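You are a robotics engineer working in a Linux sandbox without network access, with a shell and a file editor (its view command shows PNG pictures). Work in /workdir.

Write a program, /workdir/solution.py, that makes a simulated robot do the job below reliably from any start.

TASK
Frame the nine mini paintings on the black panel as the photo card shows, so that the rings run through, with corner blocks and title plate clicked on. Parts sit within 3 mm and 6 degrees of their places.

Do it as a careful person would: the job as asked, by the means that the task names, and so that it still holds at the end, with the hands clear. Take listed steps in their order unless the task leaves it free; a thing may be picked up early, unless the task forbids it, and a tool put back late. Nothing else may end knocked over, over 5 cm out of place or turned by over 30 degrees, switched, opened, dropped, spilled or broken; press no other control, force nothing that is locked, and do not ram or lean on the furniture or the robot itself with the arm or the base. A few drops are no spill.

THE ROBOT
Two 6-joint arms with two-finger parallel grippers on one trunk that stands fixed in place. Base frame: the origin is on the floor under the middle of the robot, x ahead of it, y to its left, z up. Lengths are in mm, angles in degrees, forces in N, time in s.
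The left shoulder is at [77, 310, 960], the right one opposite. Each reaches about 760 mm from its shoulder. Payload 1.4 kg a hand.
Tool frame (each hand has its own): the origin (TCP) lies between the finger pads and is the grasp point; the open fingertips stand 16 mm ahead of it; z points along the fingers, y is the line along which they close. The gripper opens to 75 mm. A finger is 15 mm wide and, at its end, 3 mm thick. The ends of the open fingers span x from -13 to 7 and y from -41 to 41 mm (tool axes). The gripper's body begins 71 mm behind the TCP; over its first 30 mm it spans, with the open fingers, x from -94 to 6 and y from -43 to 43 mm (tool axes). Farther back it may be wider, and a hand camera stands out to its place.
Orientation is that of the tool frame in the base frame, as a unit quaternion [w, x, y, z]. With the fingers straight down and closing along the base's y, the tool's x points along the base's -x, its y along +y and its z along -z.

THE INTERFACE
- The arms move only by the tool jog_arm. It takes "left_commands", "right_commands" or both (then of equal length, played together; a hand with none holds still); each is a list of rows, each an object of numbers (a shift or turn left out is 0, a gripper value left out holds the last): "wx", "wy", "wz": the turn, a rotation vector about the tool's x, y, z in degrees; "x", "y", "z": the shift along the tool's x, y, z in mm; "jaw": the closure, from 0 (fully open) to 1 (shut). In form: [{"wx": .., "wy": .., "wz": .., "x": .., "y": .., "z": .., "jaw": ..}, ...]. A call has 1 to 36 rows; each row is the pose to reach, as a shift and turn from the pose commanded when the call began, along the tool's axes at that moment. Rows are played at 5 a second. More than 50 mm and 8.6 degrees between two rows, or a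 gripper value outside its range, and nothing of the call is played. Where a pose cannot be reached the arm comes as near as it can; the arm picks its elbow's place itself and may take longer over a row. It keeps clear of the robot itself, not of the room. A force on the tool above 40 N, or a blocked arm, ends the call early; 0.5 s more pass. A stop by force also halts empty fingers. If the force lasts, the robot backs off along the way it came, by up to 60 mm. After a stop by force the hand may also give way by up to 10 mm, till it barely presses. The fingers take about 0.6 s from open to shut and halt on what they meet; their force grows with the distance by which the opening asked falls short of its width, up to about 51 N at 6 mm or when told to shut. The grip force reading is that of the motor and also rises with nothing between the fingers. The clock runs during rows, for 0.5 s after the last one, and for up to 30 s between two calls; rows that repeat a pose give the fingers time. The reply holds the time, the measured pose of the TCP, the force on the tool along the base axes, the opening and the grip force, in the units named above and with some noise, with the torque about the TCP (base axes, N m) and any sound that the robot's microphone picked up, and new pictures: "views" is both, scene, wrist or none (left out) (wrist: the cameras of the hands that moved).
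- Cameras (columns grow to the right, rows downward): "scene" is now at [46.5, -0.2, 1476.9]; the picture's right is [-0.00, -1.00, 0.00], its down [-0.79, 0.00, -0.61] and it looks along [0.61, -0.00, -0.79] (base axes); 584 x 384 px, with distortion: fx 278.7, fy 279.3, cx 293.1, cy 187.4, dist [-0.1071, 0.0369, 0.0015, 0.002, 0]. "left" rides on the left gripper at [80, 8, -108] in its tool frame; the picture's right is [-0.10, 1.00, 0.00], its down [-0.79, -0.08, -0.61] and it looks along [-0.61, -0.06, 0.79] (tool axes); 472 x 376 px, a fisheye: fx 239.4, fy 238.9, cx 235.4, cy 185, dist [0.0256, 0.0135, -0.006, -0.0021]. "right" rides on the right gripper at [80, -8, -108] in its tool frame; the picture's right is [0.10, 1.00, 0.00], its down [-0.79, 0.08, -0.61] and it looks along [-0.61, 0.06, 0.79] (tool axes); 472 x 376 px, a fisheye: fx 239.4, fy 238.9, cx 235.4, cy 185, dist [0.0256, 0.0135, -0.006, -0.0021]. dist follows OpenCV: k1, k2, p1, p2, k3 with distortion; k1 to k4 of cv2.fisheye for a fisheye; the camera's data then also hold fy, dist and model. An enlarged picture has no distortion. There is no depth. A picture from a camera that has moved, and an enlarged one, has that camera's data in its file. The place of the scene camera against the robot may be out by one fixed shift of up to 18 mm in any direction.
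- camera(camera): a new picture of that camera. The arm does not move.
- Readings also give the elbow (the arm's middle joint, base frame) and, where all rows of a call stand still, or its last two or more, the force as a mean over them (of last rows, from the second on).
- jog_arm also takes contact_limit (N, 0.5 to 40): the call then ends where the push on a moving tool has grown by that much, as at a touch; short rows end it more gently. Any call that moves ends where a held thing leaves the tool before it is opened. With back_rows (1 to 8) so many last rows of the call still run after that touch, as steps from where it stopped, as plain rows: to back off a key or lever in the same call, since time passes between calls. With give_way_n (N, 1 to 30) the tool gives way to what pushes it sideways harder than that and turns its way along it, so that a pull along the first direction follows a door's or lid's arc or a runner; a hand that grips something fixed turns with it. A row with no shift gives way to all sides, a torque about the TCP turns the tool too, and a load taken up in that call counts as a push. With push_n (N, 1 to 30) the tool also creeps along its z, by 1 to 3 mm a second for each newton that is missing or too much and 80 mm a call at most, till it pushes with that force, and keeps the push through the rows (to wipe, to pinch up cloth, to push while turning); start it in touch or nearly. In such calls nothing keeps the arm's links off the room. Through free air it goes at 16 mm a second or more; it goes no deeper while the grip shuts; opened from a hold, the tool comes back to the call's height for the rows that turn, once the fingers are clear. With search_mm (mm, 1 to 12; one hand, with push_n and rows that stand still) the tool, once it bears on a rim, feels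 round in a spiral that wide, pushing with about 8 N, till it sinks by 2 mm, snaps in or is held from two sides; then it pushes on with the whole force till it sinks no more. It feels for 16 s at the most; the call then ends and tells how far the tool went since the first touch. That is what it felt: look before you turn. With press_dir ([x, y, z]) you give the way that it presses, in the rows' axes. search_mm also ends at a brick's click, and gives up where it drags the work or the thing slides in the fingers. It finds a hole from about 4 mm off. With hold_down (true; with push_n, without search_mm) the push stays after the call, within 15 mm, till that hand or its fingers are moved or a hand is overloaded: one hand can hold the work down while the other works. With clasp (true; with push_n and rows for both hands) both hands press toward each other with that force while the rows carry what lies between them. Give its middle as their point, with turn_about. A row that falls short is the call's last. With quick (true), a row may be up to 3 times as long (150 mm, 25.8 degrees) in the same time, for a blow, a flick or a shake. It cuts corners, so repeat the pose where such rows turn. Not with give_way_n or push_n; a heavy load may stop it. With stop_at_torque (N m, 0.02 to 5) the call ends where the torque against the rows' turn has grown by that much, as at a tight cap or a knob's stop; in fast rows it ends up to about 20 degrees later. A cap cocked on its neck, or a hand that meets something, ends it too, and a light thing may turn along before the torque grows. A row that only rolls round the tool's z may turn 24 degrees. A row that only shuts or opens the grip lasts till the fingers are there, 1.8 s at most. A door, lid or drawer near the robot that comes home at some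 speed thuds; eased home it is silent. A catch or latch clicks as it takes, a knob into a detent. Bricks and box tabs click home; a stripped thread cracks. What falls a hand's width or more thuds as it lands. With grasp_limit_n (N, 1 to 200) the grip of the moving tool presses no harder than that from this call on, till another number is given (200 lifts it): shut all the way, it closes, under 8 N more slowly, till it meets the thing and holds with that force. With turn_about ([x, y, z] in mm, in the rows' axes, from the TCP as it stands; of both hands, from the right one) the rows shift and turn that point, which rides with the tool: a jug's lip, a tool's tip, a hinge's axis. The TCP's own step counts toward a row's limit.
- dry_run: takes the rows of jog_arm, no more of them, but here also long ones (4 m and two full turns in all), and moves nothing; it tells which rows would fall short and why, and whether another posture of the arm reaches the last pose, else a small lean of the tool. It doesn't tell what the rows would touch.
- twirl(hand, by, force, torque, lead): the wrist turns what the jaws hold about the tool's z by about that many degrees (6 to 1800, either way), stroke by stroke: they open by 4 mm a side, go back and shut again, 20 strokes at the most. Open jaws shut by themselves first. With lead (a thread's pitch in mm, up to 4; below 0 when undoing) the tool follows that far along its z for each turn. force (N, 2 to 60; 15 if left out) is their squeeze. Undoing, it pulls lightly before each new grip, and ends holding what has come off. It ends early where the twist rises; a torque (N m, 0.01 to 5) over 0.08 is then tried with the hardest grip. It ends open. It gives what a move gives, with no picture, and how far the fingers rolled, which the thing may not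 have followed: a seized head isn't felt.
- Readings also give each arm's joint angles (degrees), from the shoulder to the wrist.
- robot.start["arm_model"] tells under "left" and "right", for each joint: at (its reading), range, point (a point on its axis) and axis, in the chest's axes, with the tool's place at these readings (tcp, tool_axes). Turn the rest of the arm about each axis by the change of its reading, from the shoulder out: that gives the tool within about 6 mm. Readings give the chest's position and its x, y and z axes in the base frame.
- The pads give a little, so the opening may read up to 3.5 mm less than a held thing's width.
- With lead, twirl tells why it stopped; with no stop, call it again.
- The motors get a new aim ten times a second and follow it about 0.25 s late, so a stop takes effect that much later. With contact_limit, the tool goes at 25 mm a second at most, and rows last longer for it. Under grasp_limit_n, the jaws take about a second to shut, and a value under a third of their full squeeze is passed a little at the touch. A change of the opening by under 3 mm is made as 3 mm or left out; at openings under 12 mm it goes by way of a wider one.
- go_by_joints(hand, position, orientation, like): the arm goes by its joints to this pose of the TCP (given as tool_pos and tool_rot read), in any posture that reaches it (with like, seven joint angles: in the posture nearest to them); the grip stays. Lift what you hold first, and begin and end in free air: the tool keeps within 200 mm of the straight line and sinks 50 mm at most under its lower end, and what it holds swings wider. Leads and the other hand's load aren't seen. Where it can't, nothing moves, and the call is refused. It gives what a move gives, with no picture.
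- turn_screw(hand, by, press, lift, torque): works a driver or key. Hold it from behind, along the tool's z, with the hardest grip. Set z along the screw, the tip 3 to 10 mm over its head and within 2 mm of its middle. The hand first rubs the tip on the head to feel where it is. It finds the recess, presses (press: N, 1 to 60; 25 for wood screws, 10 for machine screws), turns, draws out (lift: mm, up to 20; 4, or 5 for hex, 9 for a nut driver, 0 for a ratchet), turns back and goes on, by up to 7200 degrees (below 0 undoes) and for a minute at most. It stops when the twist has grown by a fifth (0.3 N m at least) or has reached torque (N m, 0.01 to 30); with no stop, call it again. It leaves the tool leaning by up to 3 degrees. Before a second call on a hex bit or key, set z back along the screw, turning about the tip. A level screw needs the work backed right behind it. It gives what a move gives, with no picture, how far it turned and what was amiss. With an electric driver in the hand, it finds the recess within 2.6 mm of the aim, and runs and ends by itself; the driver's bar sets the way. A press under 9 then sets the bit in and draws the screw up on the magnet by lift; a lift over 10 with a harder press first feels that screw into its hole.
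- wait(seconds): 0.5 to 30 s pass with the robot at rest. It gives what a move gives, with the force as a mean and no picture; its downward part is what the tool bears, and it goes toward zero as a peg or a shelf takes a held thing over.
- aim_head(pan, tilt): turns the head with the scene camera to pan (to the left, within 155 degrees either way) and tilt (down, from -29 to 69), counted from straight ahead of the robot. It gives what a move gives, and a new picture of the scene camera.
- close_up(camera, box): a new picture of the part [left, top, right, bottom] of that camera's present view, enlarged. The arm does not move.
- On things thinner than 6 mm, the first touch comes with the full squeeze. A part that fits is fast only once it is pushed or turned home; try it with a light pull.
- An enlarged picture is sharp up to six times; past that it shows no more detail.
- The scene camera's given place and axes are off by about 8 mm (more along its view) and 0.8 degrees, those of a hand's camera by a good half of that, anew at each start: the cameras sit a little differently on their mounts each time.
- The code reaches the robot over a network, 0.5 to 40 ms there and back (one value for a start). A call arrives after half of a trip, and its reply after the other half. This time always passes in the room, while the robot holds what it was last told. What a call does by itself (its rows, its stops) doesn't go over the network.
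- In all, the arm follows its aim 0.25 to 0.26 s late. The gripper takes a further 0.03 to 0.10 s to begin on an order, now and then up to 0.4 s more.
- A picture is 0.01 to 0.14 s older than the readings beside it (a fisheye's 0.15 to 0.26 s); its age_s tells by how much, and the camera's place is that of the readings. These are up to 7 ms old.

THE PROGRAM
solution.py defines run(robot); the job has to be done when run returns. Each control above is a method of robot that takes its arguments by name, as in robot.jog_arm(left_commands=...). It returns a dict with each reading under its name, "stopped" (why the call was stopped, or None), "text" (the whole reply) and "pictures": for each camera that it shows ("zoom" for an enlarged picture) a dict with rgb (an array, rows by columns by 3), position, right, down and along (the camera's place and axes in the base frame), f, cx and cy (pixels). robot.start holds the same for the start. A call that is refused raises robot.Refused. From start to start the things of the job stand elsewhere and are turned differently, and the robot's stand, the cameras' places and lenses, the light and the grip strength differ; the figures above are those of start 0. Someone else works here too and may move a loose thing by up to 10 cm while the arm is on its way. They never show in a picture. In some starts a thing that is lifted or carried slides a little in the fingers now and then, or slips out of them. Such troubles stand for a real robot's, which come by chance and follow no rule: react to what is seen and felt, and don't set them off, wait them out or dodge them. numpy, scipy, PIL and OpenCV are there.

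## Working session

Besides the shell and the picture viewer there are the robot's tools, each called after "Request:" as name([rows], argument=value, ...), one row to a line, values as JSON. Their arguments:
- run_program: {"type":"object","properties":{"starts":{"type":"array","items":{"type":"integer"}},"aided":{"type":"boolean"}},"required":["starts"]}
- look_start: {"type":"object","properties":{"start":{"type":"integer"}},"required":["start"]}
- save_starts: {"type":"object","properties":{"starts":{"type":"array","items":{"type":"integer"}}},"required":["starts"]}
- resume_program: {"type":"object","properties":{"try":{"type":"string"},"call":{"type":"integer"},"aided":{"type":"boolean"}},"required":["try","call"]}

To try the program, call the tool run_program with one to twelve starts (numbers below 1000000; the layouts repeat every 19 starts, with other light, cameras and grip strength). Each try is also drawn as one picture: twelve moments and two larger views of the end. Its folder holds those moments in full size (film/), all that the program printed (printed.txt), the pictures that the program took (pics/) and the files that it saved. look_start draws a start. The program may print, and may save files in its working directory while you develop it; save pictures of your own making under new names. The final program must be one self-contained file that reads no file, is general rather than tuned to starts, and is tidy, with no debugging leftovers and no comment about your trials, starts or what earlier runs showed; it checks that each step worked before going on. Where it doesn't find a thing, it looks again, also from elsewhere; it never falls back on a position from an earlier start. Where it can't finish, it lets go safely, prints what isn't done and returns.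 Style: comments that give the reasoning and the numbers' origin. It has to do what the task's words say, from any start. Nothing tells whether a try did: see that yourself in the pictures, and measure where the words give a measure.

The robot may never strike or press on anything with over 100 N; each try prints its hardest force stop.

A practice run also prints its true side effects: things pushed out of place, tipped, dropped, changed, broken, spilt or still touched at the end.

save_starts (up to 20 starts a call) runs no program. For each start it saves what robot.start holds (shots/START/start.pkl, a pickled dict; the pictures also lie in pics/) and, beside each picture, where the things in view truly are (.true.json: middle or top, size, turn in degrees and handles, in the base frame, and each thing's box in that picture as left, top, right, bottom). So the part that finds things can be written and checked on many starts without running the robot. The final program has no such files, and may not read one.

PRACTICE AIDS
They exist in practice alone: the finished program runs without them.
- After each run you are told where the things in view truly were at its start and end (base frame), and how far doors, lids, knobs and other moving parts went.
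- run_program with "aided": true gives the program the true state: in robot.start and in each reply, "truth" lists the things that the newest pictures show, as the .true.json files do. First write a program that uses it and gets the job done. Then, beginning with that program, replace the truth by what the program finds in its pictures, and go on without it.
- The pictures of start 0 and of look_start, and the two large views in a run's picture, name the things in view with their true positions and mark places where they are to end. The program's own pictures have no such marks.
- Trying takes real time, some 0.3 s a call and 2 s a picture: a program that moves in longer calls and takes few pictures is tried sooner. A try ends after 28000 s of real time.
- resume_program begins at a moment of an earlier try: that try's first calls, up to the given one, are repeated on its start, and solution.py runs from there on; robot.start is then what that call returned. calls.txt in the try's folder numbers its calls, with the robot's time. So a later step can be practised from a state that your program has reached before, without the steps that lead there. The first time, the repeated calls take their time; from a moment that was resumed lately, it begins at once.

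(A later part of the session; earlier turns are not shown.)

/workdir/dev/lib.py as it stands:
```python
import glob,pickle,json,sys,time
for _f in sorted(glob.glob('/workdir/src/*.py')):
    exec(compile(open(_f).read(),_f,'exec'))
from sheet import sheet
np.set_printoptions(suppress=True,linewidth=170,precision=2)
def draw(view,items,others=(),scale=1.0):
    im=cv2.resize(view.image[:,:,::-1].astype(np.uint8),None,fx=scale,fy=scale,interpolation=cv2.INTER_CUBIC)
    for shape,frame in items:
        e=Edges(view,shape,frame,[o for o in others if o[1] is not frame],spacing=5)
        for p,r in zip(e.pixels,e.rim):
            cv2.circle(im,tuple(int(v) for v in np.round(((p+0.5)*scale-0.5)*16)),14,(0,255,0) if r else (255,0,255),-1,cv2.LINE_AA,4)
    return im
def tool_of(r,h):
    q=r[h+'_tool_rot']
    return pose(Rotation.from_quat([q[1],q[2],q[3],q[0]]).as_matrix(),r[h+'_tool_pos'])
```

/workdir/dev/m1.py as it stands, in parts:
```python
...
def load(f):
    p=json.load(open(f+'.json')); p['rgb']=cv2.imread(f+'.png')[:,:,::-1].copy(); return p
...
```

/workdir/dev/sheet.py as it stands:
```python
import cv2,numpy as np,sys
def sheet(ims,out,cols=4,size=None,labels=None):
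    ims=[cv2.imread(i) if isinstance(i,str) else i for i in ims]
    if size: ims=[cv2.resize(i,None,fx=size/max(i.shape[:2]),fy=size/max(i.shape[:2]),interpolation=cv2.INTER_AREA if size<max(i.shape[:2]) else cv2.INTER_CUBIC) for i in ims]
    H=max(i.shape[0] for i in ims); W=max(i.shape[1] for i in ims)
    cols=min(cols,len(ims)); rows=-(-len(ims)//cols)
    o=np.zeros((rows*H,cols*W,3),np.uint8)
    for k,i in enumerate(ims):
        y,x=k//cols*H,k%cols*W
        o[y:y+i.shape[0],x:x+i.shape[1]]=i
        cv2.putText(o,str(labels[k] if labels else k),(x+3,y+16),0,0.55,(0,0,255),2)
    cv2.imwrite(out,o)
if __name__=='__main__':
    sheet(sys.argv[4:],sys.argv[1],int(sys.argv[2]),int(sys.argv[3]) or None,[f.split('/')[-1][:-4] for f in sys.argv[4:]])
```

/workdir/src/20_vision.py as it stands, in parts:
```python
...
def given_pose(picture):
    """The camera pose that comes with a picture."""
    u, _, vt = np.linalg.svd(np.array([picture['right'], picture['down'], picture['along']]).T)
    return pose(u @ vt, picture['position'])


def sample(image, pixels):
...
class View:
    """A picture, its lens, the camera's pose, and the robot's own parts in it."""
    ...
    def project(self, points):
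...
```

Request:
run_program(starts=[29,30,31,32,33,34,35,36,37])

```text
start 29: the program ran to its end; ended at 17 s after 20 calls; force stops 0; side effects: none; picture: runs/008_start29/film.png
truly, at the start (base frame, mm): backing panel middle [518.0, -110.0, 754.0], turned -90.0 degrees; mini painting middle [493.0, 133.0, 757.0], turned -58.0 degrees; mini painting middle [398.0, 369.0, 753.0], turned -9.0 degrees; mini painting middle [642.0, 82.0, 748.0], turned -16.0 degrees; mini painting middle [641.0, 373.0, 748.0], turned 122.0 degrees; mini painting middle [299.0, 269.0, 757.0], turned 8.0 degrees; mini painting middle [302.0, 176.0, 757.0], turned -66.0 degrees; mini painting middle [333.0, -210.0, 748.0], turned 87.0 degrees; mini painting middle [356.0, 98.0, 757.0], turned 165.0 degrees; mini painting middle [415.0, 220.0, 757.0], turned -63.0 degrees; frame rail middle [469.0, -292.0, 762.0], turned 2.0 degrees; frame rail middle [634.0, -353.0, 753.0], turned -103.0 degrees; frame rail middle [472.0, -392.0, 762.0], turned 2.0 degrees; frame rail middle [474.0, -442.0, 762.0], turned 2.0 degrees; corner block middle [346.0, -615.0, 757.0], turned 113.0 degrees; corner block middle [386.0, -532.0, 766.0], turned 43.0 degrees
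truly, at the end (base frame, mm): backing panel middle [518.0, -110.0, 754.0], turned -90.0 degrees; mini painting middle [493.0, 133.0, 757.0], turned -58.0 degrees; mini painting middle [398.0, 369.0, 753.0], turned -9.0 degrees; mini painting middle [642.0, 82.0, 748.0], turned -16.0 degrees; mini painting middle [641.0, 373.0, 748.0], turned 122.0 degrees; mini painting middle [299.0, 269.0, 757.0], turned 8.0 degrees; mini painting middle [302.0, 176.0, 757.0], turned -66.0 degrees; mini painting middle [333.0, -210.0, 748.0], turned 87.0 degrees; mini painting middle [356.0, 98.0, 757.0], turned 165.0 degrees; mini painting middle [415.0, 220.0, 757.0], turned -63.0 degrees; frame rail middle [469.0, -292.0, 762.0], turned 2.0 degrees; frame rail middle [634.0, -353.0, 753.0], turned -103.0 degrees; frame rail middle [472.0, -392.0, 762.0], turned 2.0 degrees; frame rail middle [474.0, -442.0, 762.0], turned 2.0 degrees; corner block middle [346.0, -615.0, 757.0], turned 113.0 degrees; corner block middle [386.0, -532.0, 766.0], turned 43.0 degrees
 left tool [130.3 560.9 958.5] lag [ 0.3   0.9  -1.5   0.16 -0.02 -0.37] F [-0.3  0.6 -0.2] w 75.2 0.2 None t 7.8 []
 right tool [ 129.2 -561.4  961.6] lag [-0.8  -1.4   1.6  -0.04  0.32 -0.05] F [ 0.   0.3 -0.5] w 75.2 0.1 None t 15.3 []
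780.1 812.4 278.8
802.7 294.7 275.7
787.7 -223.5 278.9
786.6 815.1 -65.0
791.7 294.9 -60.7
794.3 -226.1 -65.3

start 30: the program ran to its end; ended at 15 s after 20 calls; force stops 0; side effects: none; picture: runs/008_start30/film.png
truly, at the start (base frame, mm): backing panel middle [568.0, -10.0, 754.0], turned -90.0 degrees; mini painting middle [359.0, 89.0, 748.0], turned 37.0 degrees; mini painting middle [646.0, 189.0, 755.0], turned -21.0 degrees; mini painting middle [636.0, 384.0, 755.0], turned 82.0 degrees; mini painting middle [446.0, 487.0, 748.0], turned 8.0 degrees; mini painting middle [385.0, 174.0, 757.0], turned 113.0 degrees; mini painting middle [398.0, 275.0, 757.0], turned -36.0 degrees; mini painting middle [366.0, -30.0, 748.0], turned -36.0 degrees; mini painting middle [549.0, 216.0, 757.0], turned -5.0 degrees; mini painting middle [492.0, 326.0, 757.0], turned 70.0 degrees; frame rail middle [452.0, -179.0, 753.0], turned -179.0 degrees; frame rail middle [640.0, -238.0, 762.0], turned 177.0 degrees; frame rail middle [533.0, -310.0, 762.0], turned 0.0 degrees; frame rail middle [533.0, -360.0, 762.0], turned 0.0 degrees; corner block middle [601.0, -530.0, 757.0], turned -4.0 degrees; corner block middle [494.0, -430.0, 766.0], turned 141.0 degrees
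truly, at the end (base frame, mm): backing panel middle [568.0, -10.0, 754.0], turned -90.0 degrees; mini painting middle [359.0, 89.0, 748.0], turned 37.0 degrees; mini painting middle [646.0, 189.0, 755.0], turned -21.0 degrees; mini painting middle [636.0, 384.0, 755.0], turned 82.0 degrees; mini painting middle [446.0, 487.0, 748.0], turned 8.0 degrees; mini painting middle [385.0, 174.0, 757.0], turned 113.0 degrees; mini painting middle [398.0, 275.0, 757.0], turned -36.0 degrees; mini painting middle [366.0, -30.0, 748.0], turned -36.0 degrees; mini painting middle [549.0, 216.0, 757.0], turned -5.0 degrees; mini painting middle [492.0, 326.0, 757.0], turned 70.0 degrees; frame rail middle [452.0, -179.0, 753.0], turned -179.0 degrees; frame rail middle [640.0, -238.0, 762.0], turned 177.0 degrees; frame rail middle [533.0, -310.0, 762.0], turned 0.0 degrees; frame rail middle [533.0, -360.0, 762.0], turned 0.0 degrees; corner block middle [601.0, -530.0, 757.0], turned -4.0 degrees; corner block middle [494.0, -430.0, 766.0], turned 141.0 degrees
 left tool [126.7 560.  960.5] lag [-3.3   0.    0.5   0.32 -0.04  0.21] F [-1.1 -1.3 -0.8] w 74.9 0.2 None t 6.9 []
 right tool [ 126.9 -559.8  961.6] lag [-3.1   0.2   1.6  -0.43  0.19 -0.05] F [ 0.   0.8 -0.2] w 74.9 0.1 None t 13.9 []
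783.8 815.3 277.5
802.6 293.2 275.5
791.7 -226.3 277.5
784.4 814.0 -64.3
792.0 293.4 -60.8
791.7 -224.5 -64.6

start 31: the program ran to its end; ended at 16 s after 20 calls; force stops 0; side effects: none; picture: runs/008_start31/film.png
truly, at the start (base frame, mm): backing panel middle [508.0, 44.0, 754.0], turned -84.0 degrees; mini painting middle [548.0, 535.0, 748.0], turned 82.0 degrees; mini painting middle [464.0, 246.0, 757.0], turned 13.0 degrees; mini painting middle [658.0, 441.0, 754.0], turned 31.0 degrees; mini painting middle [763.0, 280.0, 748.0], turned 155.0 degrees; mini painting middle [372.0, 495.0, 754.0], turned 30.0 degrees; mini painting middle [488.0, 420.0, 757.0], turned 101.0 degrees; mini painting middle [584.0, 306.0, 757.0], turned 120.0 degrees; mini painting middle [333.0, 344.0, 757.0], turned 119.0 degrees; mini painting middle [499.0, 335.0, 757.0], turned -115.0 degrees; frame rail middle [533.0, -160.0, 762.0], turned 0.0 degrees; frame rail middle [533.0, -210.0, 762.0], turned 0.0 degrees; frame rail middle [533.0, -260.0, 762.0], turned 0.0 degrees; frame rail middle [533.0, -310.0, 762.0], turned 0.0 degrees; corner block middle [318.0, -357.0, 757.0], turned -79.0 degrees; corner block middle [454.0, -472.0, 757.0], turned -57.0 degrees
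truly, at the end (base frame, mm): backing panel middle [508.0, 44.0, 754.0], turned -84.0 degrees; mini painting middle [548.0, 535.0, 748.0], turned 82.0 degrees; mini painting middle [464.0, 246.0, 757.0], turned 13.0 degrees; mini painting middle [658.0, 441.0, 754.0], turned 31.0 degrees; mini painting middle [763.0, 280.0, 748.0], turned 155.0 degrees; mini painting middle [372.0, 495.0, 754.0], turned 30.0 degrees; mini painting middle [488.0, 420.0, 757.0], turned 101.0 degrees; mini painting middle [584.0, 306.0, 757.0], turned 120.0 degrees; mini painting middle [333.0, 344.0, 757.0], turned 119.0 degrees; mini painting middle [499.0, 335.0, 757.0], turned -115.0 degrees; frame rail middle [533.0, -160.0, 762.0], turned 0.0 degrees; frame rail middle [533.0, -210.0, 762.0], turned 0.0 degrees; frame rail middle [533.0, -260.0, 762.0], turned 0.0 degrees; frame rail middle [533.0, -310.0, 762.0], turned 0.0 degrees; corner block middle [318.0, -357.0, 757.0], turned -79.0 degrees; corner block middle [454.0, -472.0, 757.0], turned -57.0 degrees
 left tool [128.8 558.8 960.2] lag [-1.2  -1.2   0.2   0.2   0.3   0.21] F [-0.1 -0.4 -1.4] w 74.9 0.0 None t 7.2 []
 right tool [ 130.2 -559.8  960.8] lag [ 0.2   0.2   0.8  -0.18  0.14  0.21] F [-0.3  0.  -0.4] w 74.9 0.0 None t 14.2 []
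789.1 759.2 278.7
799.6 294.3 274.9
796.5 -182.4 278.7
789.6 759.6 -65.4
788.5 294.6 -61.3
797.3 -183.2 -65.9

start 32: the program ran to its end; ended at 15 s after 20 calls; force stops 0; side effects: none; picture: runs/008_start32/film.png
truly, at the start (base frame, mm): backing panel middle [568.0, -10.0, 754.0], turned -90.0 degrees; mini painting middle [326.0, 259.0, 754.0], turned 94.0 degrees; mini painting middle [626.0, 277.0, 757.0], turned -52.0 degrees; mini painting middle [599.0, 173.0, 757.0], turned 141.0 degrees; mini painting middle [357.0, 354.0, 757.0], turned -69.0 degrees; mini painting middle [467.0, 177.0, 757.0], turned 32.0 degrees; mini painting middle [437.0, 510.0, 748.0], turned -43.0 degrees; mini painting middle [536.0, 503.0, 748.0], turned -116.0 degrees; mini painting middle [364.0, 143.0, 756.0], turned -53.0 degrees; mini painting middle [492.0, 276.0, 757.0], turned 92.0 degrees; frame rail middle [533.0, -210.0, 762.0], turned 0.0 degrees; frame rail middle [533.0, -260.0, 762.0], turned 0.0 degrees; frame rail middle [533.0, -310.0, 762.0], turned 0.0 degrees; frame rail middle [533.0, -360.0, 762.0], turned 0.0 degrees; corner block middle [420.0, -493.0, 755.0], turned 83.0 degrees; corner block middle [727.0, -444.0, 757.0], turned 174.0 degrees
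truly, at the end (base frame, mm): backing panel middle [568.0, -10.0, 754.0], turned -90.0 degrees; mini painting middle [326.0, 259.0, 754.0], turned 94.0 degrees; mini painting middle [626.0, 277.0, 757.0], turned -52.0 degrees; mini painting middle [599.0, 173.0, 757.0], turned 141.0 degrees; mini painting middle [357.0, 354.0, 757.0], turned -69.0 degrees; mini painting middle [467.0, 177.0, 757.0], turned 32.0 degrees; mini painting middle [437.0, 510.0, 748.0], turned -43.0 degrees; mini painting middle [536.0, 503.0, 748.0], turned -116.0 degrees; mini painting middle [364.0, 143.0, 756.0], turned -53.0 degrees; mini painting middle [492.0, 276.0, 757.0], turned 92.0 degrees; frame rail middle [533.0, -210.0, 762.0], turned 0.0 degrees; frame rail middle [533.0, -260.0, 762.0], turned 0.0 degrees; frame rail middle [533.0, -310.0, 762.0], turned 0.0 degrees; frame rail middle [533.0, -360.0, 762.0], turned 0.0 degrees; corner block middle [420.0, -493.0, 755.0], turned 83.0 degrees; corner block middle [727.0, -444.0, 757.0], turned 174.0 degrees
 left tool [129.6 561.4 961.3] lag [-0.4   1.4   1.3   0.27  0.21 -0.27] F [-0.5 -1.1 -0.4] w 74.9 0.1 None t 7.1 []
 right tool [ 131.5 -561.3  961.3] lag [ 1.5  -1.3   1.3  -0.11  0.23  0.21] F [-0.3  1.1 -0.1] w 74.9 0.0 None t 14.0 []
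782.1 813.7 279.1
801.6 294.5 275.6
790.0 -225.2 279.1
788.0 815.9 -65.1
790.6 294.8 -61.1
795.5 -227.2 -65.4

start 33: the program ran to its end; ended at 15 s after 20 calls; force stops 0; side effects: none; picture: runs/008_start33/film.png
truly, at the start (base frame, mm): backing panel middle [518.0, -10.0, 754.0], turned -90.0 degrees; mini painting middle [727.0, 261.0, 748.0], turned -62.0 degrees; mini painting middle [313.0, 372.0, 757.0], turned -64.0 degrees; mini painting middle [307.0, 474.0, 748.0], turned 8.0 degrees; mini painting middle [547.0, 161.0, 755.0], turned 92.0 degrees; mini painting middle [295.0, 41.0, 748.0], turned -98.0 degrees; mini painting middle [359.0, 179.0, 757.0], turned -155.0 degrees; mini painting middle [536.0, 503.0, 748.0], turned 121.0 degrees; mini painting middle [420.0, 497.0, 748.0], turned 79.0 degrees; mini painting middle [451.0, 241.0, 757.0], turned 48.0 degrees; frame rail middle [291.0, -111.0, 758.0], turned -84.0 degrees; frame rail middle [452.0, -167.0, 753.0], turned 0.0 degrees; frame rail middle [483.0, -310.0, 762.0], turned 0.0 degrees; frame rail middle [483.0, -360.0, 762.0], turned 0.0 degrees; corner block middle [304.0, -487.0, 757.0], turned -61.0 degrees; corner block middle [656.0, -183.0, 757.0], turned 142.0 degrees
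truly, at the end (base frame, mm): backing panel middle [518.0, -10.0, 754.0], turned -90.0 degrees; mini painting middle [727.0, 261.0, 748.0], turned -62.0 degrees; mini painting middle [313.0, 372.0, 757.0], turned -64.0 degrees; mini painting middle [307.0, 474.0, 748.0], turned 8.0 degrees; mini painting middle [547.0, 161.0, 755.0], turned 92.0 degrees; mini painting middle [295.0, 41.0, 748.0], turned -98.0 degrees; mini painting middle [359.0, 179.0, 757.0], turned -155.0 degrees; mini painting middle [536.0, 503.0, 748.0], turned 121.0 degrees; mini painting middle [420.0, 497.0, 748.0], turned 79.0 degrees; mini painting middle [451.0, 241.0, 757.0], turned 48.0 degrees; frame rail middle [291.0, -111.0, 758.0], turned -84.0 degrees; frame rail middle [452.0, -167.0, 753.0], turned 0.0 degrees; frame rail middle [483.0, -310.0, 762.0], turned 0.0 degrees; frame rail middle [483.0, -360.0, 762.0], turned 0.0 degrees; corner block middle [304.0, -487.0, 757.0], turned -61.0 degrees; corner block middle [656.0, -183.0, 757.0], turned 142.0 degrees
 left tool [128.8 558.7 960.5] lag [-1.2  -1.3   0.5   0.48 -0.06  0.05] F [-0.3 -0.7 -0.6] w 74.9 0.2 None t 6.9 []
 right tool [ 129.  -559.4  961.4] lag [-1.    0.6   1.4  -0.43  0.19  0.21] F [0.8 1.1 0.1] w 74.9 0.1 None t 13.6 []
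781.2 813.7 278.1
802.2 294.8 276.5
789.3 -224.7 278.1
788.7 816.8 -66.5
790.8 295.2 -61.4
796.9 -227.8 -66.9

start 34: the program ran to its end; ended at 15 s after 20 calls; force stops 0; side effects: none; picture: runs/008_start34/film.png
truly, at the start (base frame, mm): backing panel middle [518.0, 90.0, 754.0], turned -90.0 degrees; mini painting middle [643.0, 519.0, 748.0], turned -14.0 degrees; mini painting middle [543.0, 263.0, 755.0], turned 165.0 degrees; mini painting middle [453.0, 503.0, 757.0], turned -11.0 degrees; mini painting middle [516.0, 602.0, 748.0], turned 81.0 degrees; mini painting middle [463.0, 277.0, 757.0], turned -142.0 degrees; mini painting middle [514.0, 410.0, 757.0], turned -166.0 degrees; mini painting middle [315.0, 202.0, 748.0], turned 21.0 degrees; mini painting middle [330.0, 306.0, 757.0], turned -88.0 degrees; mini painting middle [424.0, 382.0, 757.0], turned -176.0 degrees; frame rail middle [483.0, -110.0, 762.0], turned 0.0 degrees; frame rail middle [483.0, -160.0, 762.0], turned 0.0 degrees; frame rail middle [483.0, -210.0, 762.0], turned 0.0 degrees; frame rail middle [483.0, -260.0, 762.0], turned 0.0 degrees; corner block middle [323.0, -56.0, 757.0], turned 102.0 degrees; corner block middle [349.0, -323.0, 766.0], turned -146.0 degrees
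truly, at the end (base frame, mm): backing panel middle [518.0, 90.0, 754.0], turned -90.0 degrees; mini painting middle [643.0, 519.0, 748.0], turned -14.0 degrees; mini painting middle [543.0, 263.0, 755.0], turned 165.0 degrees; mini painting middle [453.0, 503.0, 757.0], turned -11.0 degrees; mini painting middle [516.0, 602.0, 748.0], turned 81.0 degrees; mini painting middle [463.0, 277.0, 757.0], turned -142.0 degrees; mini painting middle [514.0, 410.0, 757.0], turned -166.0 degrees; mini painting middle [315.0, 202.0, 748.0], turned 21.0 degrees; mini painting middle [330.0, 306.0, 757.0], turned -88.0 degrees; mini painting middle [424.0, 382.0, 757.0], turned -176.0 degrees; frame rail middle [483.0, -110.0, 762.0], turned 0.0 degrees; frame rail middle [483.0, -160.0, 762.0], turned 0.0 degrees; frame rail middle [483.0, -210.0, 762.0], turned 0.0 degrees; frame rail middle [483.0, -260.0, 762.0], turned 0.0 degrees; corner block middle [323.0, -56.0, 757.0], turned 102.0 degrees; corner block middle [349.0, -323.0, 766.0], turned -146.0 degrees
 left tool [131.3 559.1 962.1] lag [ 1.3  -0.9   2.1   0.43  0.19 -0.44] F [-0.5 -2.5 -0.7] w 75.0 0.1 None t 6.8 []
 right tool [ 129.1 -559.5  957.7] lag [-0.9   0.5  -2.3   0.28  0.36  0.11] F [ 0.7  1.2 -0.4] w 74.4 0.0 None t 13.6 []
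782.6 814.1 279.4
802.5 294.8 275.9
791.0 -225.7 279.4
787.7 815.9 -66.1
791.4 295.0 -61.3
797.1 -227.9 -67.0

start 35: the program ran to its end; ended at 16 s after 20 calls; force stops 0; side effects: none; picture: runs/008_start35/film.png
truly, at the start (base frame, mm): backing panel middle [534.0, 17.0, 754.0], turned -91.0 degrees; mini painting middle [525.0, 539.0, 748.0], turned 84.0 degrees; mini painting middle [415.0, 525.0, 748.0], turned -24.0 degrees; mini painting middle [450.0, 212.0, 755.0], turned 90.0 degrees; mini painting middle [534.0, 259.0, 757.0], turned 16.0 degrees; mini painting middle [366.0, 251.0, 757.0], turned -80.0 degrees; mini painting middle [631.0, 490.0, 755.0], turned -145.0 degrees; mini painting middle [689.0, 194.0, 748.0], turned 6.0 degrees; mini painting middle [363.0, 418.0, 757.0], turned -32.0 degrees; mini painting middle [493.0, 350.0, 757.0], turned 92.0 degrees; frame rail middle [516.0, -181.0, 762.0], turned -13.0 degrees; frame rail middle [568.0, -468.0, 758.0], turned 79.0 degrees; frame rail middle [536.0, -260.0, 762.0], turned 0.0 degrees; frame rail middle [536.0, -310.0, 762.0], turned 0.0 degrees; corner block middle [338.0, -84.0, 757.0], turned 10.0 degrees; corner block middle [320.0, -356.0, 757.0], turned -87.0 degrees
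truly, at the end (base frame, mm): backing panel middle [534.0, 17.0, 754.0], turned -91.0 degrees; mini painting middle [525.0, 539.0, 748.0], turned 84.0 degrees; mini painting middle [415.0, 525.0, 748.0], turned -24.0 degrees; mini painting middle [450.0, 212.0, 755.0], turned 90.0 degrees; mini painting middle [534.0, 259.0, 757.0], turned 16.0 degrees; mini painting middle [366.0, 251.0, 757.0], turned -80.0 degrees; mini painting middle [631.0, 490.0, 755.0], turned -145.0 degrees; mini painting middle [689.0, 194.0, 748.0], turned 6.0 degrees; mini painting middle [363.0, 418.0, 757.0], turned -32.0 degrees; mini painting middle [493.0, 350.0, 757.0], turned 92.0 degrees; frame rail middle [516.0, -181.0, 762.0], turned -13.0 degrees; frame rail middle [568.0, -468.0, 758.0], turned 79.0 degrees; frame rail middle [536.0, -260.0, 762.0], turned 0.0 degrees; frame rail middle [536.0, -310.0, 762.0], turned 0.0 degrees; corner block middle [338.0, -84.0, 757.0], turned 10.0 degrees; corner block middle [320.0, -356.0, 757.0], turned -87.0 degrees
 left tool [130.8 559.6 959.1] lag [ 0.8  -0.4  -0.9  -0.07  0.09  0.05] F [0.6 2.2 0.9] w 75.0 0.0 None t 7.2 []
 right tool [ 130.  -559.3  959.5] lag [ 0.    0.7  -0.5  -0.02  0.16  0.11] F [-0.5  1.7 -0.9] w 75.0 0.0 None t 14.4 []
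782.0 812.6 279.1
800.7 294.6 275.5
789.4 -225.2 279.1
787.4 814.6 -65.1
789.7 294.9 -60.9
794.9 -227.2 -65.4

start 36: the program ran to its end; ended at 14 s after 20 calls; force stops 0; side effects: none; picture: runs/008_start36/film.png
truly, at the start (base frame, mm): backing panel middle [568.0, 140.0, 754.0], turned -90.0 degrees; mini painting middle [331.0, 439.0, 755.0], turned 147.0 degrees; mini painting middle [689.0, 546.0, 748.0], turned -5.0 degrees; mini painting middle [345.0, 592.0, 754.0], turned 84.0 degrees; mini painting middle [446.0, 618.0, 748.0], turned -20.0 degrees; mini painting middle [599.0, 322.0, 757.0], turned -110.0 degrees; mini painting middle [585.0, 625.0, 748.0], turned -9.0 degrees; mini painting middle [449.0, 335.0, 757.0], turned 47.0 degrees; mini painting middle [752.0, 339.0, 748.0], turned -38.0 degrees; mini painting middle [512.0, 447.0, 757.0], turned 93.0 degrees; frame rail middle [419.0, -27.0, 762.0], turned 171.0 degrees; frame rail middle [522.0, -88.0, 762.0], turned -3.0 degrees; frame rail middle [520.0, -138.0, 762.0], turned -3.0 degrees; frame rail middle [518.0, -187.0, 762.0], turned -3.0 degrees; corner block middle [396.0, -346.0, 757.0], turned 73.0 degrees; corner block middle [679.0, -32.0, 755.0], turned 174.0 degrees
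truly, at the end (base frame, mm): backing panel middle [568.0, 140.0, 754.0], turned -90.0 degrees; mini painting middle [331.0, 439.0, 755.0], turned 147.0 degrees; mini painting middle [689.0, 546.0, 748.0], turned -5.0 degrees; mini painting middle [345.0, 592.0, 754.0], turned 84.0 degrees; mini painting middle [446.0, 618.0, 748.0], turned -20.0 degrees; mini painting middle [599.0, 322.0, 757.0], turned -110.0 degrees; mini painting middle [585.0, 625.0, 748.0], turned -9.0 degrees; mini painting middle [449.0, 335.0, 757.0], turned 47.0 degrees; mini painting middle [752.0, 339.0, 748.0], turned -38.0 degrees; mini painting middle [512.0, 447.0, 757.0], turned 93.0 degrees; frame rail middle [419.0, -27.0, 762.0], turned 171.0 degrees; frame rail middle [522.0, -88.0, 762.0], turned -3.0 degrees; frame rail middle [520.0, -138.0, 762.0], turned -3.0 degrees; frame rail middle [518.0, -187.0, 762.0], turned -3.0 degrees; corner block middle [396.0, -346.0, 757.0], turned 73.0 degrees; corner block middle [679.0, -32.0, 755.0], turned 174.0 degrees
 left tool [132.9 561.4 962.5] lag [ 2.9   1.4   2.5   0.36  0.28 -0.27] F [ 0.2 -1.7 -1.3] w 74.9 0.1 None t 6.5 []
 right tool [ 132.1 -562.1  958.1] lag [ 2.1  -2.1  -1.9   0.18 -0.14  0.27] F [ 0.  -0.8 -0.4] w 74.9 0.1 None t 13.2 []
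786.0 817.0 279.5
802.6 294.5 275.6
793.6 -228.2 279.5
787.0 814.6 -65.1
791.4 294.9 -61.8
799.2 -230.3 -66.9

start 37: the program ran to its end; ended at 15 s after 20 calls; force stops 0; side effects: none; picture: runs/008_start37/film.png
truly, at the start (base frame, mm): backing panel middle [468.0, -60.0, 754.0], turned -90.0 degrees; mini painting middle [415.0, 145.0, 757.0], turned -50.0 degrees; mini painting middle [516.0, 136.0, 757.0], turned 20.0 degrees; mini painting middle [252.0, 44.0, 748.0], turned 1.0 degrees; mini painting middle [518.0, 249.0, 757.0], turned 179.0 degrees; mini painting middle [263.0, 361.0, 757.0], turned 17.0 degrees; mini painting middle [337.0, 365.0, 757.0], turned 87.0 degrees; mini painting middle [277.0, 130.0, 757.0], turned -84.0 degrees; mini painting middle [456.0, 414.0, 753.0], turned -36.0 degrees; mini painting middle [405.0, 232.0, 757.0], turned -78.0 degrees; frame rail middle [300.0, -237.0, 762.0], turned 2.0 degrees; frame rail middle [444.0, -296.0, 762.0], turned 2.0 degrees; frame rail middle [445.0, -346.0, 762.0], turned 2.0 degrees; frame rail middle [447.0, -396.0, 762.0], turned 2.0 degrees; corner block middle [670.0, -459.0, 757.0], turned -1.0 degrees; corner block middle [440.0, -243.0, 766.0], turned 91.0 degrees
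truly, at the end (base frame, mm): backing panel middle [468.0, -60.0, 754.0], turned -90.0 degrees; mini painting middle [415.0, 145.0, 757.0], turned -50.0 degrees; mini painting middle [516.0, 136.0, 757.0], turned 20.0 degrees; mini painting middle [252.0, 44.0, 748.0], turned 1.0 degrees; mini painting middle [518.0, 249.0, 757.0], turned 179.0 degrees; mini painting middle [263.0, 361.0, 757.0], turned 17.0 degrees; mini painting middle [337.0, 365.0, 757.0], turned 87.0 degrees; mini painting middle [277.0, 130.0, 757.0], turned -84.0 degrees; mini painting middle [456.0, 414.0, 753.0], turned -36.0 degrees; mini painting middle [405.0, 232.0, 757.0], turned -78.0 degrees; frame rail middle [300.0, -237.0, 762.0], turned 2.0 degrees; frame rail middle [444.0, -296.0, 762.0], turned 2.0 degrees; frame rail middle [445.0, -346.0, 762.0], turned 2.0 degrees; frame rail middle [447.0, -396.0, 762.0], turned 2.0 degrees; corner block middle [670.0, -459.0, 757.0], turned -1.0 degrees; corner block middle [440.0, -243.0, 766.0], turned 91.0 degrees
 left tool [129.8 561.6 961.6] lag [-0.2   1.6   1.6  -0.09 -0.07 -0.27] F [-0.5 -2.1 -2.1] w 74.7 0.0 None t 7.3 []
 right tool [ 131.8 -558.4  956.2] lag [ 1.8   1.6  -3.8  -0.16 -0.02  0.11] F [ 0.1  1.1 -0.2] w 75.0 0.1 None t 14.0 []
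785.4 815.3 278.1
801.8 293.0 275.9
793.5 -226.4 278.1
786.0 814.1 -66.0
790.6 293.4 -61.6
793.5 -224.6 -66.3
```

```bash
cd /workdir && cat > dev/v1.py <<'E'
import sys; sys.path.insert(0,'/workdir/dev')
from lib import *
L=pickle.load(open(glob.glob('/workdir/runs/00[78]_start%s/log.pkl'%sys.argv[1])[0],'rb'))
ims=[e['reply']['pictures']['zoom']['rgb'][:,:,::-1] for e in L['log'] if e['tag']=='tile']
sheet(ims,'/workdir/view/a.png',3,500)
c=[e['reply']['pictures']['zoom'] for e in L['log'] if e['tag']=='card'][0]
h=[e['reply']['pictures']['scene'] for e in L['log'] if e['tag']=='head'][0]
sheet([h['rgb'][:,:,::-1],c['rgb'][:,:,::-1]],'/workdir/view/b.png',2)
for e in L['log']:
    if e['tag'] in('tile','card'):
        z=e['reply']['pictures']['zoom']; print(e['args'],z['f'],z['cx'],z['cy'],z['rgb'].shape)
E
python dev/v1.py 19
```

```text
{'camera': 'scene', 'box': [43, 101, 215, 221]} 780.9 812.4 278.8 (385, 584, 3)
{'camera': 'scene', 'box': [199, 101, 386, 221]} 803.5 294.7 275.7 (385, 584, 3)
{'camera': 'scene', 'box': [370, 101, 542, 221]} 788.5 -223.4 278.9 (385, 584, 3)
{'camera': 'scene', 'box': [43, 209, 216, 327]} 787.4 815.1 -65.0 (385, 584, 3)
{'camera': 'scene', 'box': [199, 210, 386, 328]} 792.5 294.9 -60.7 (385, 584, 3)
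{'camera': 'scene', 'box': [369, 209, 542, 327]} 795.1 -225.9 -65.3 (385, 584, 3)
{'camera': 'scene', 'box': [189, 12, 396, 161]} 634.9 294.9 448.4 (385, 584, 3)
```

View /workdir/view/a.png

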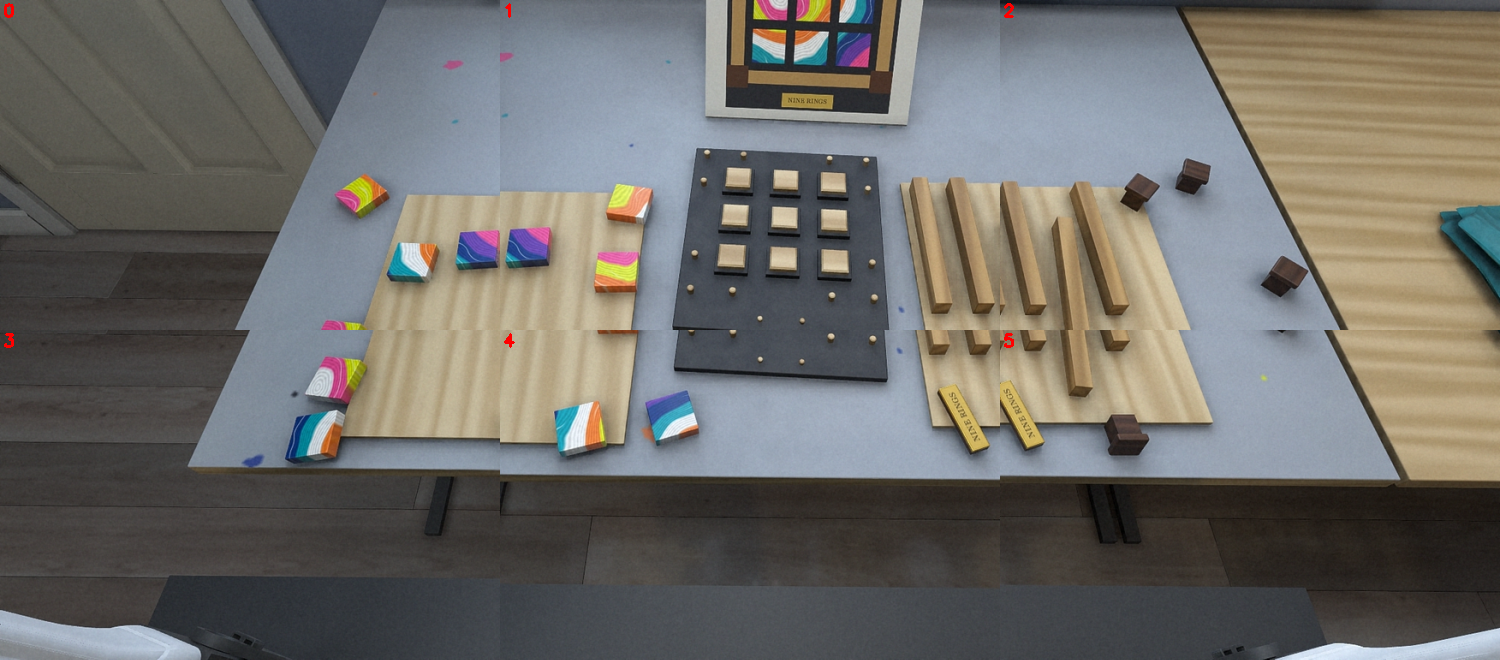

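View /workdir/view/b.png

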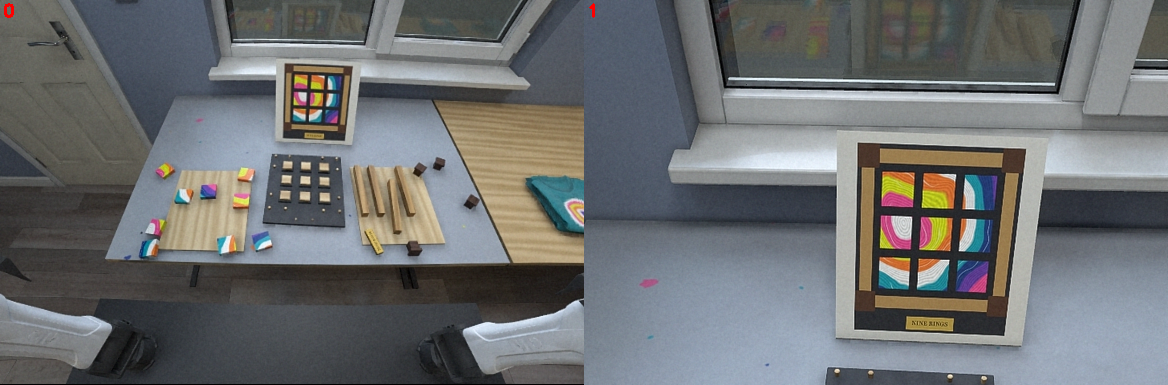

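```bash
cd /workdir && cat > dev/v2.py <<'E'
import sys; sys.path.insert(0,'/workdir/dev')
from lib import *
def load(n): return pickle.load(open(glob.glob('/workdir/runs/00[78]_start%s/log.pkl'%n)[0],'rb'))
def ortho(n,z=760,s=1.0):
    L=load(n)
    vs=[View(e['reply']['pictures']['zoom'],given_pose(e['reply']['pictures']['zoom'])) for e in L['log'] if e['tag']=='tile']
    X,Y=np.meshgrid(np.arange(860,190,-1/s),np.arange(720,-720,-1/s),indexing='ij')
    P=np.dstack([X,Y,np.full_like(X,z)])
    o=np.zeros(X.shape+(3,),np.float32); w=np.zeros(X.shape)
    for v in vs:
        px=v.project(P); d=np.minimum(px,np.array([v.width-1,v.height-1])-px).min(axis=-1)
        m=d>w; o[m]=sample(v.image,px)[m]; w=np.maximum(w,d)
    return o[:,:,::-1].astype(np.uint8)
if __name__=='__main__':
  for k,r in enumerate([range(19,25),range(25,31),range(31,38)]):
    sheet([ortho(n,s=0.55) for n in r],'/workdir/view/o%d.png'%k,2,None,[n%19 for n in r])
E
python dev/v2.py
```

```text
(no output)
```

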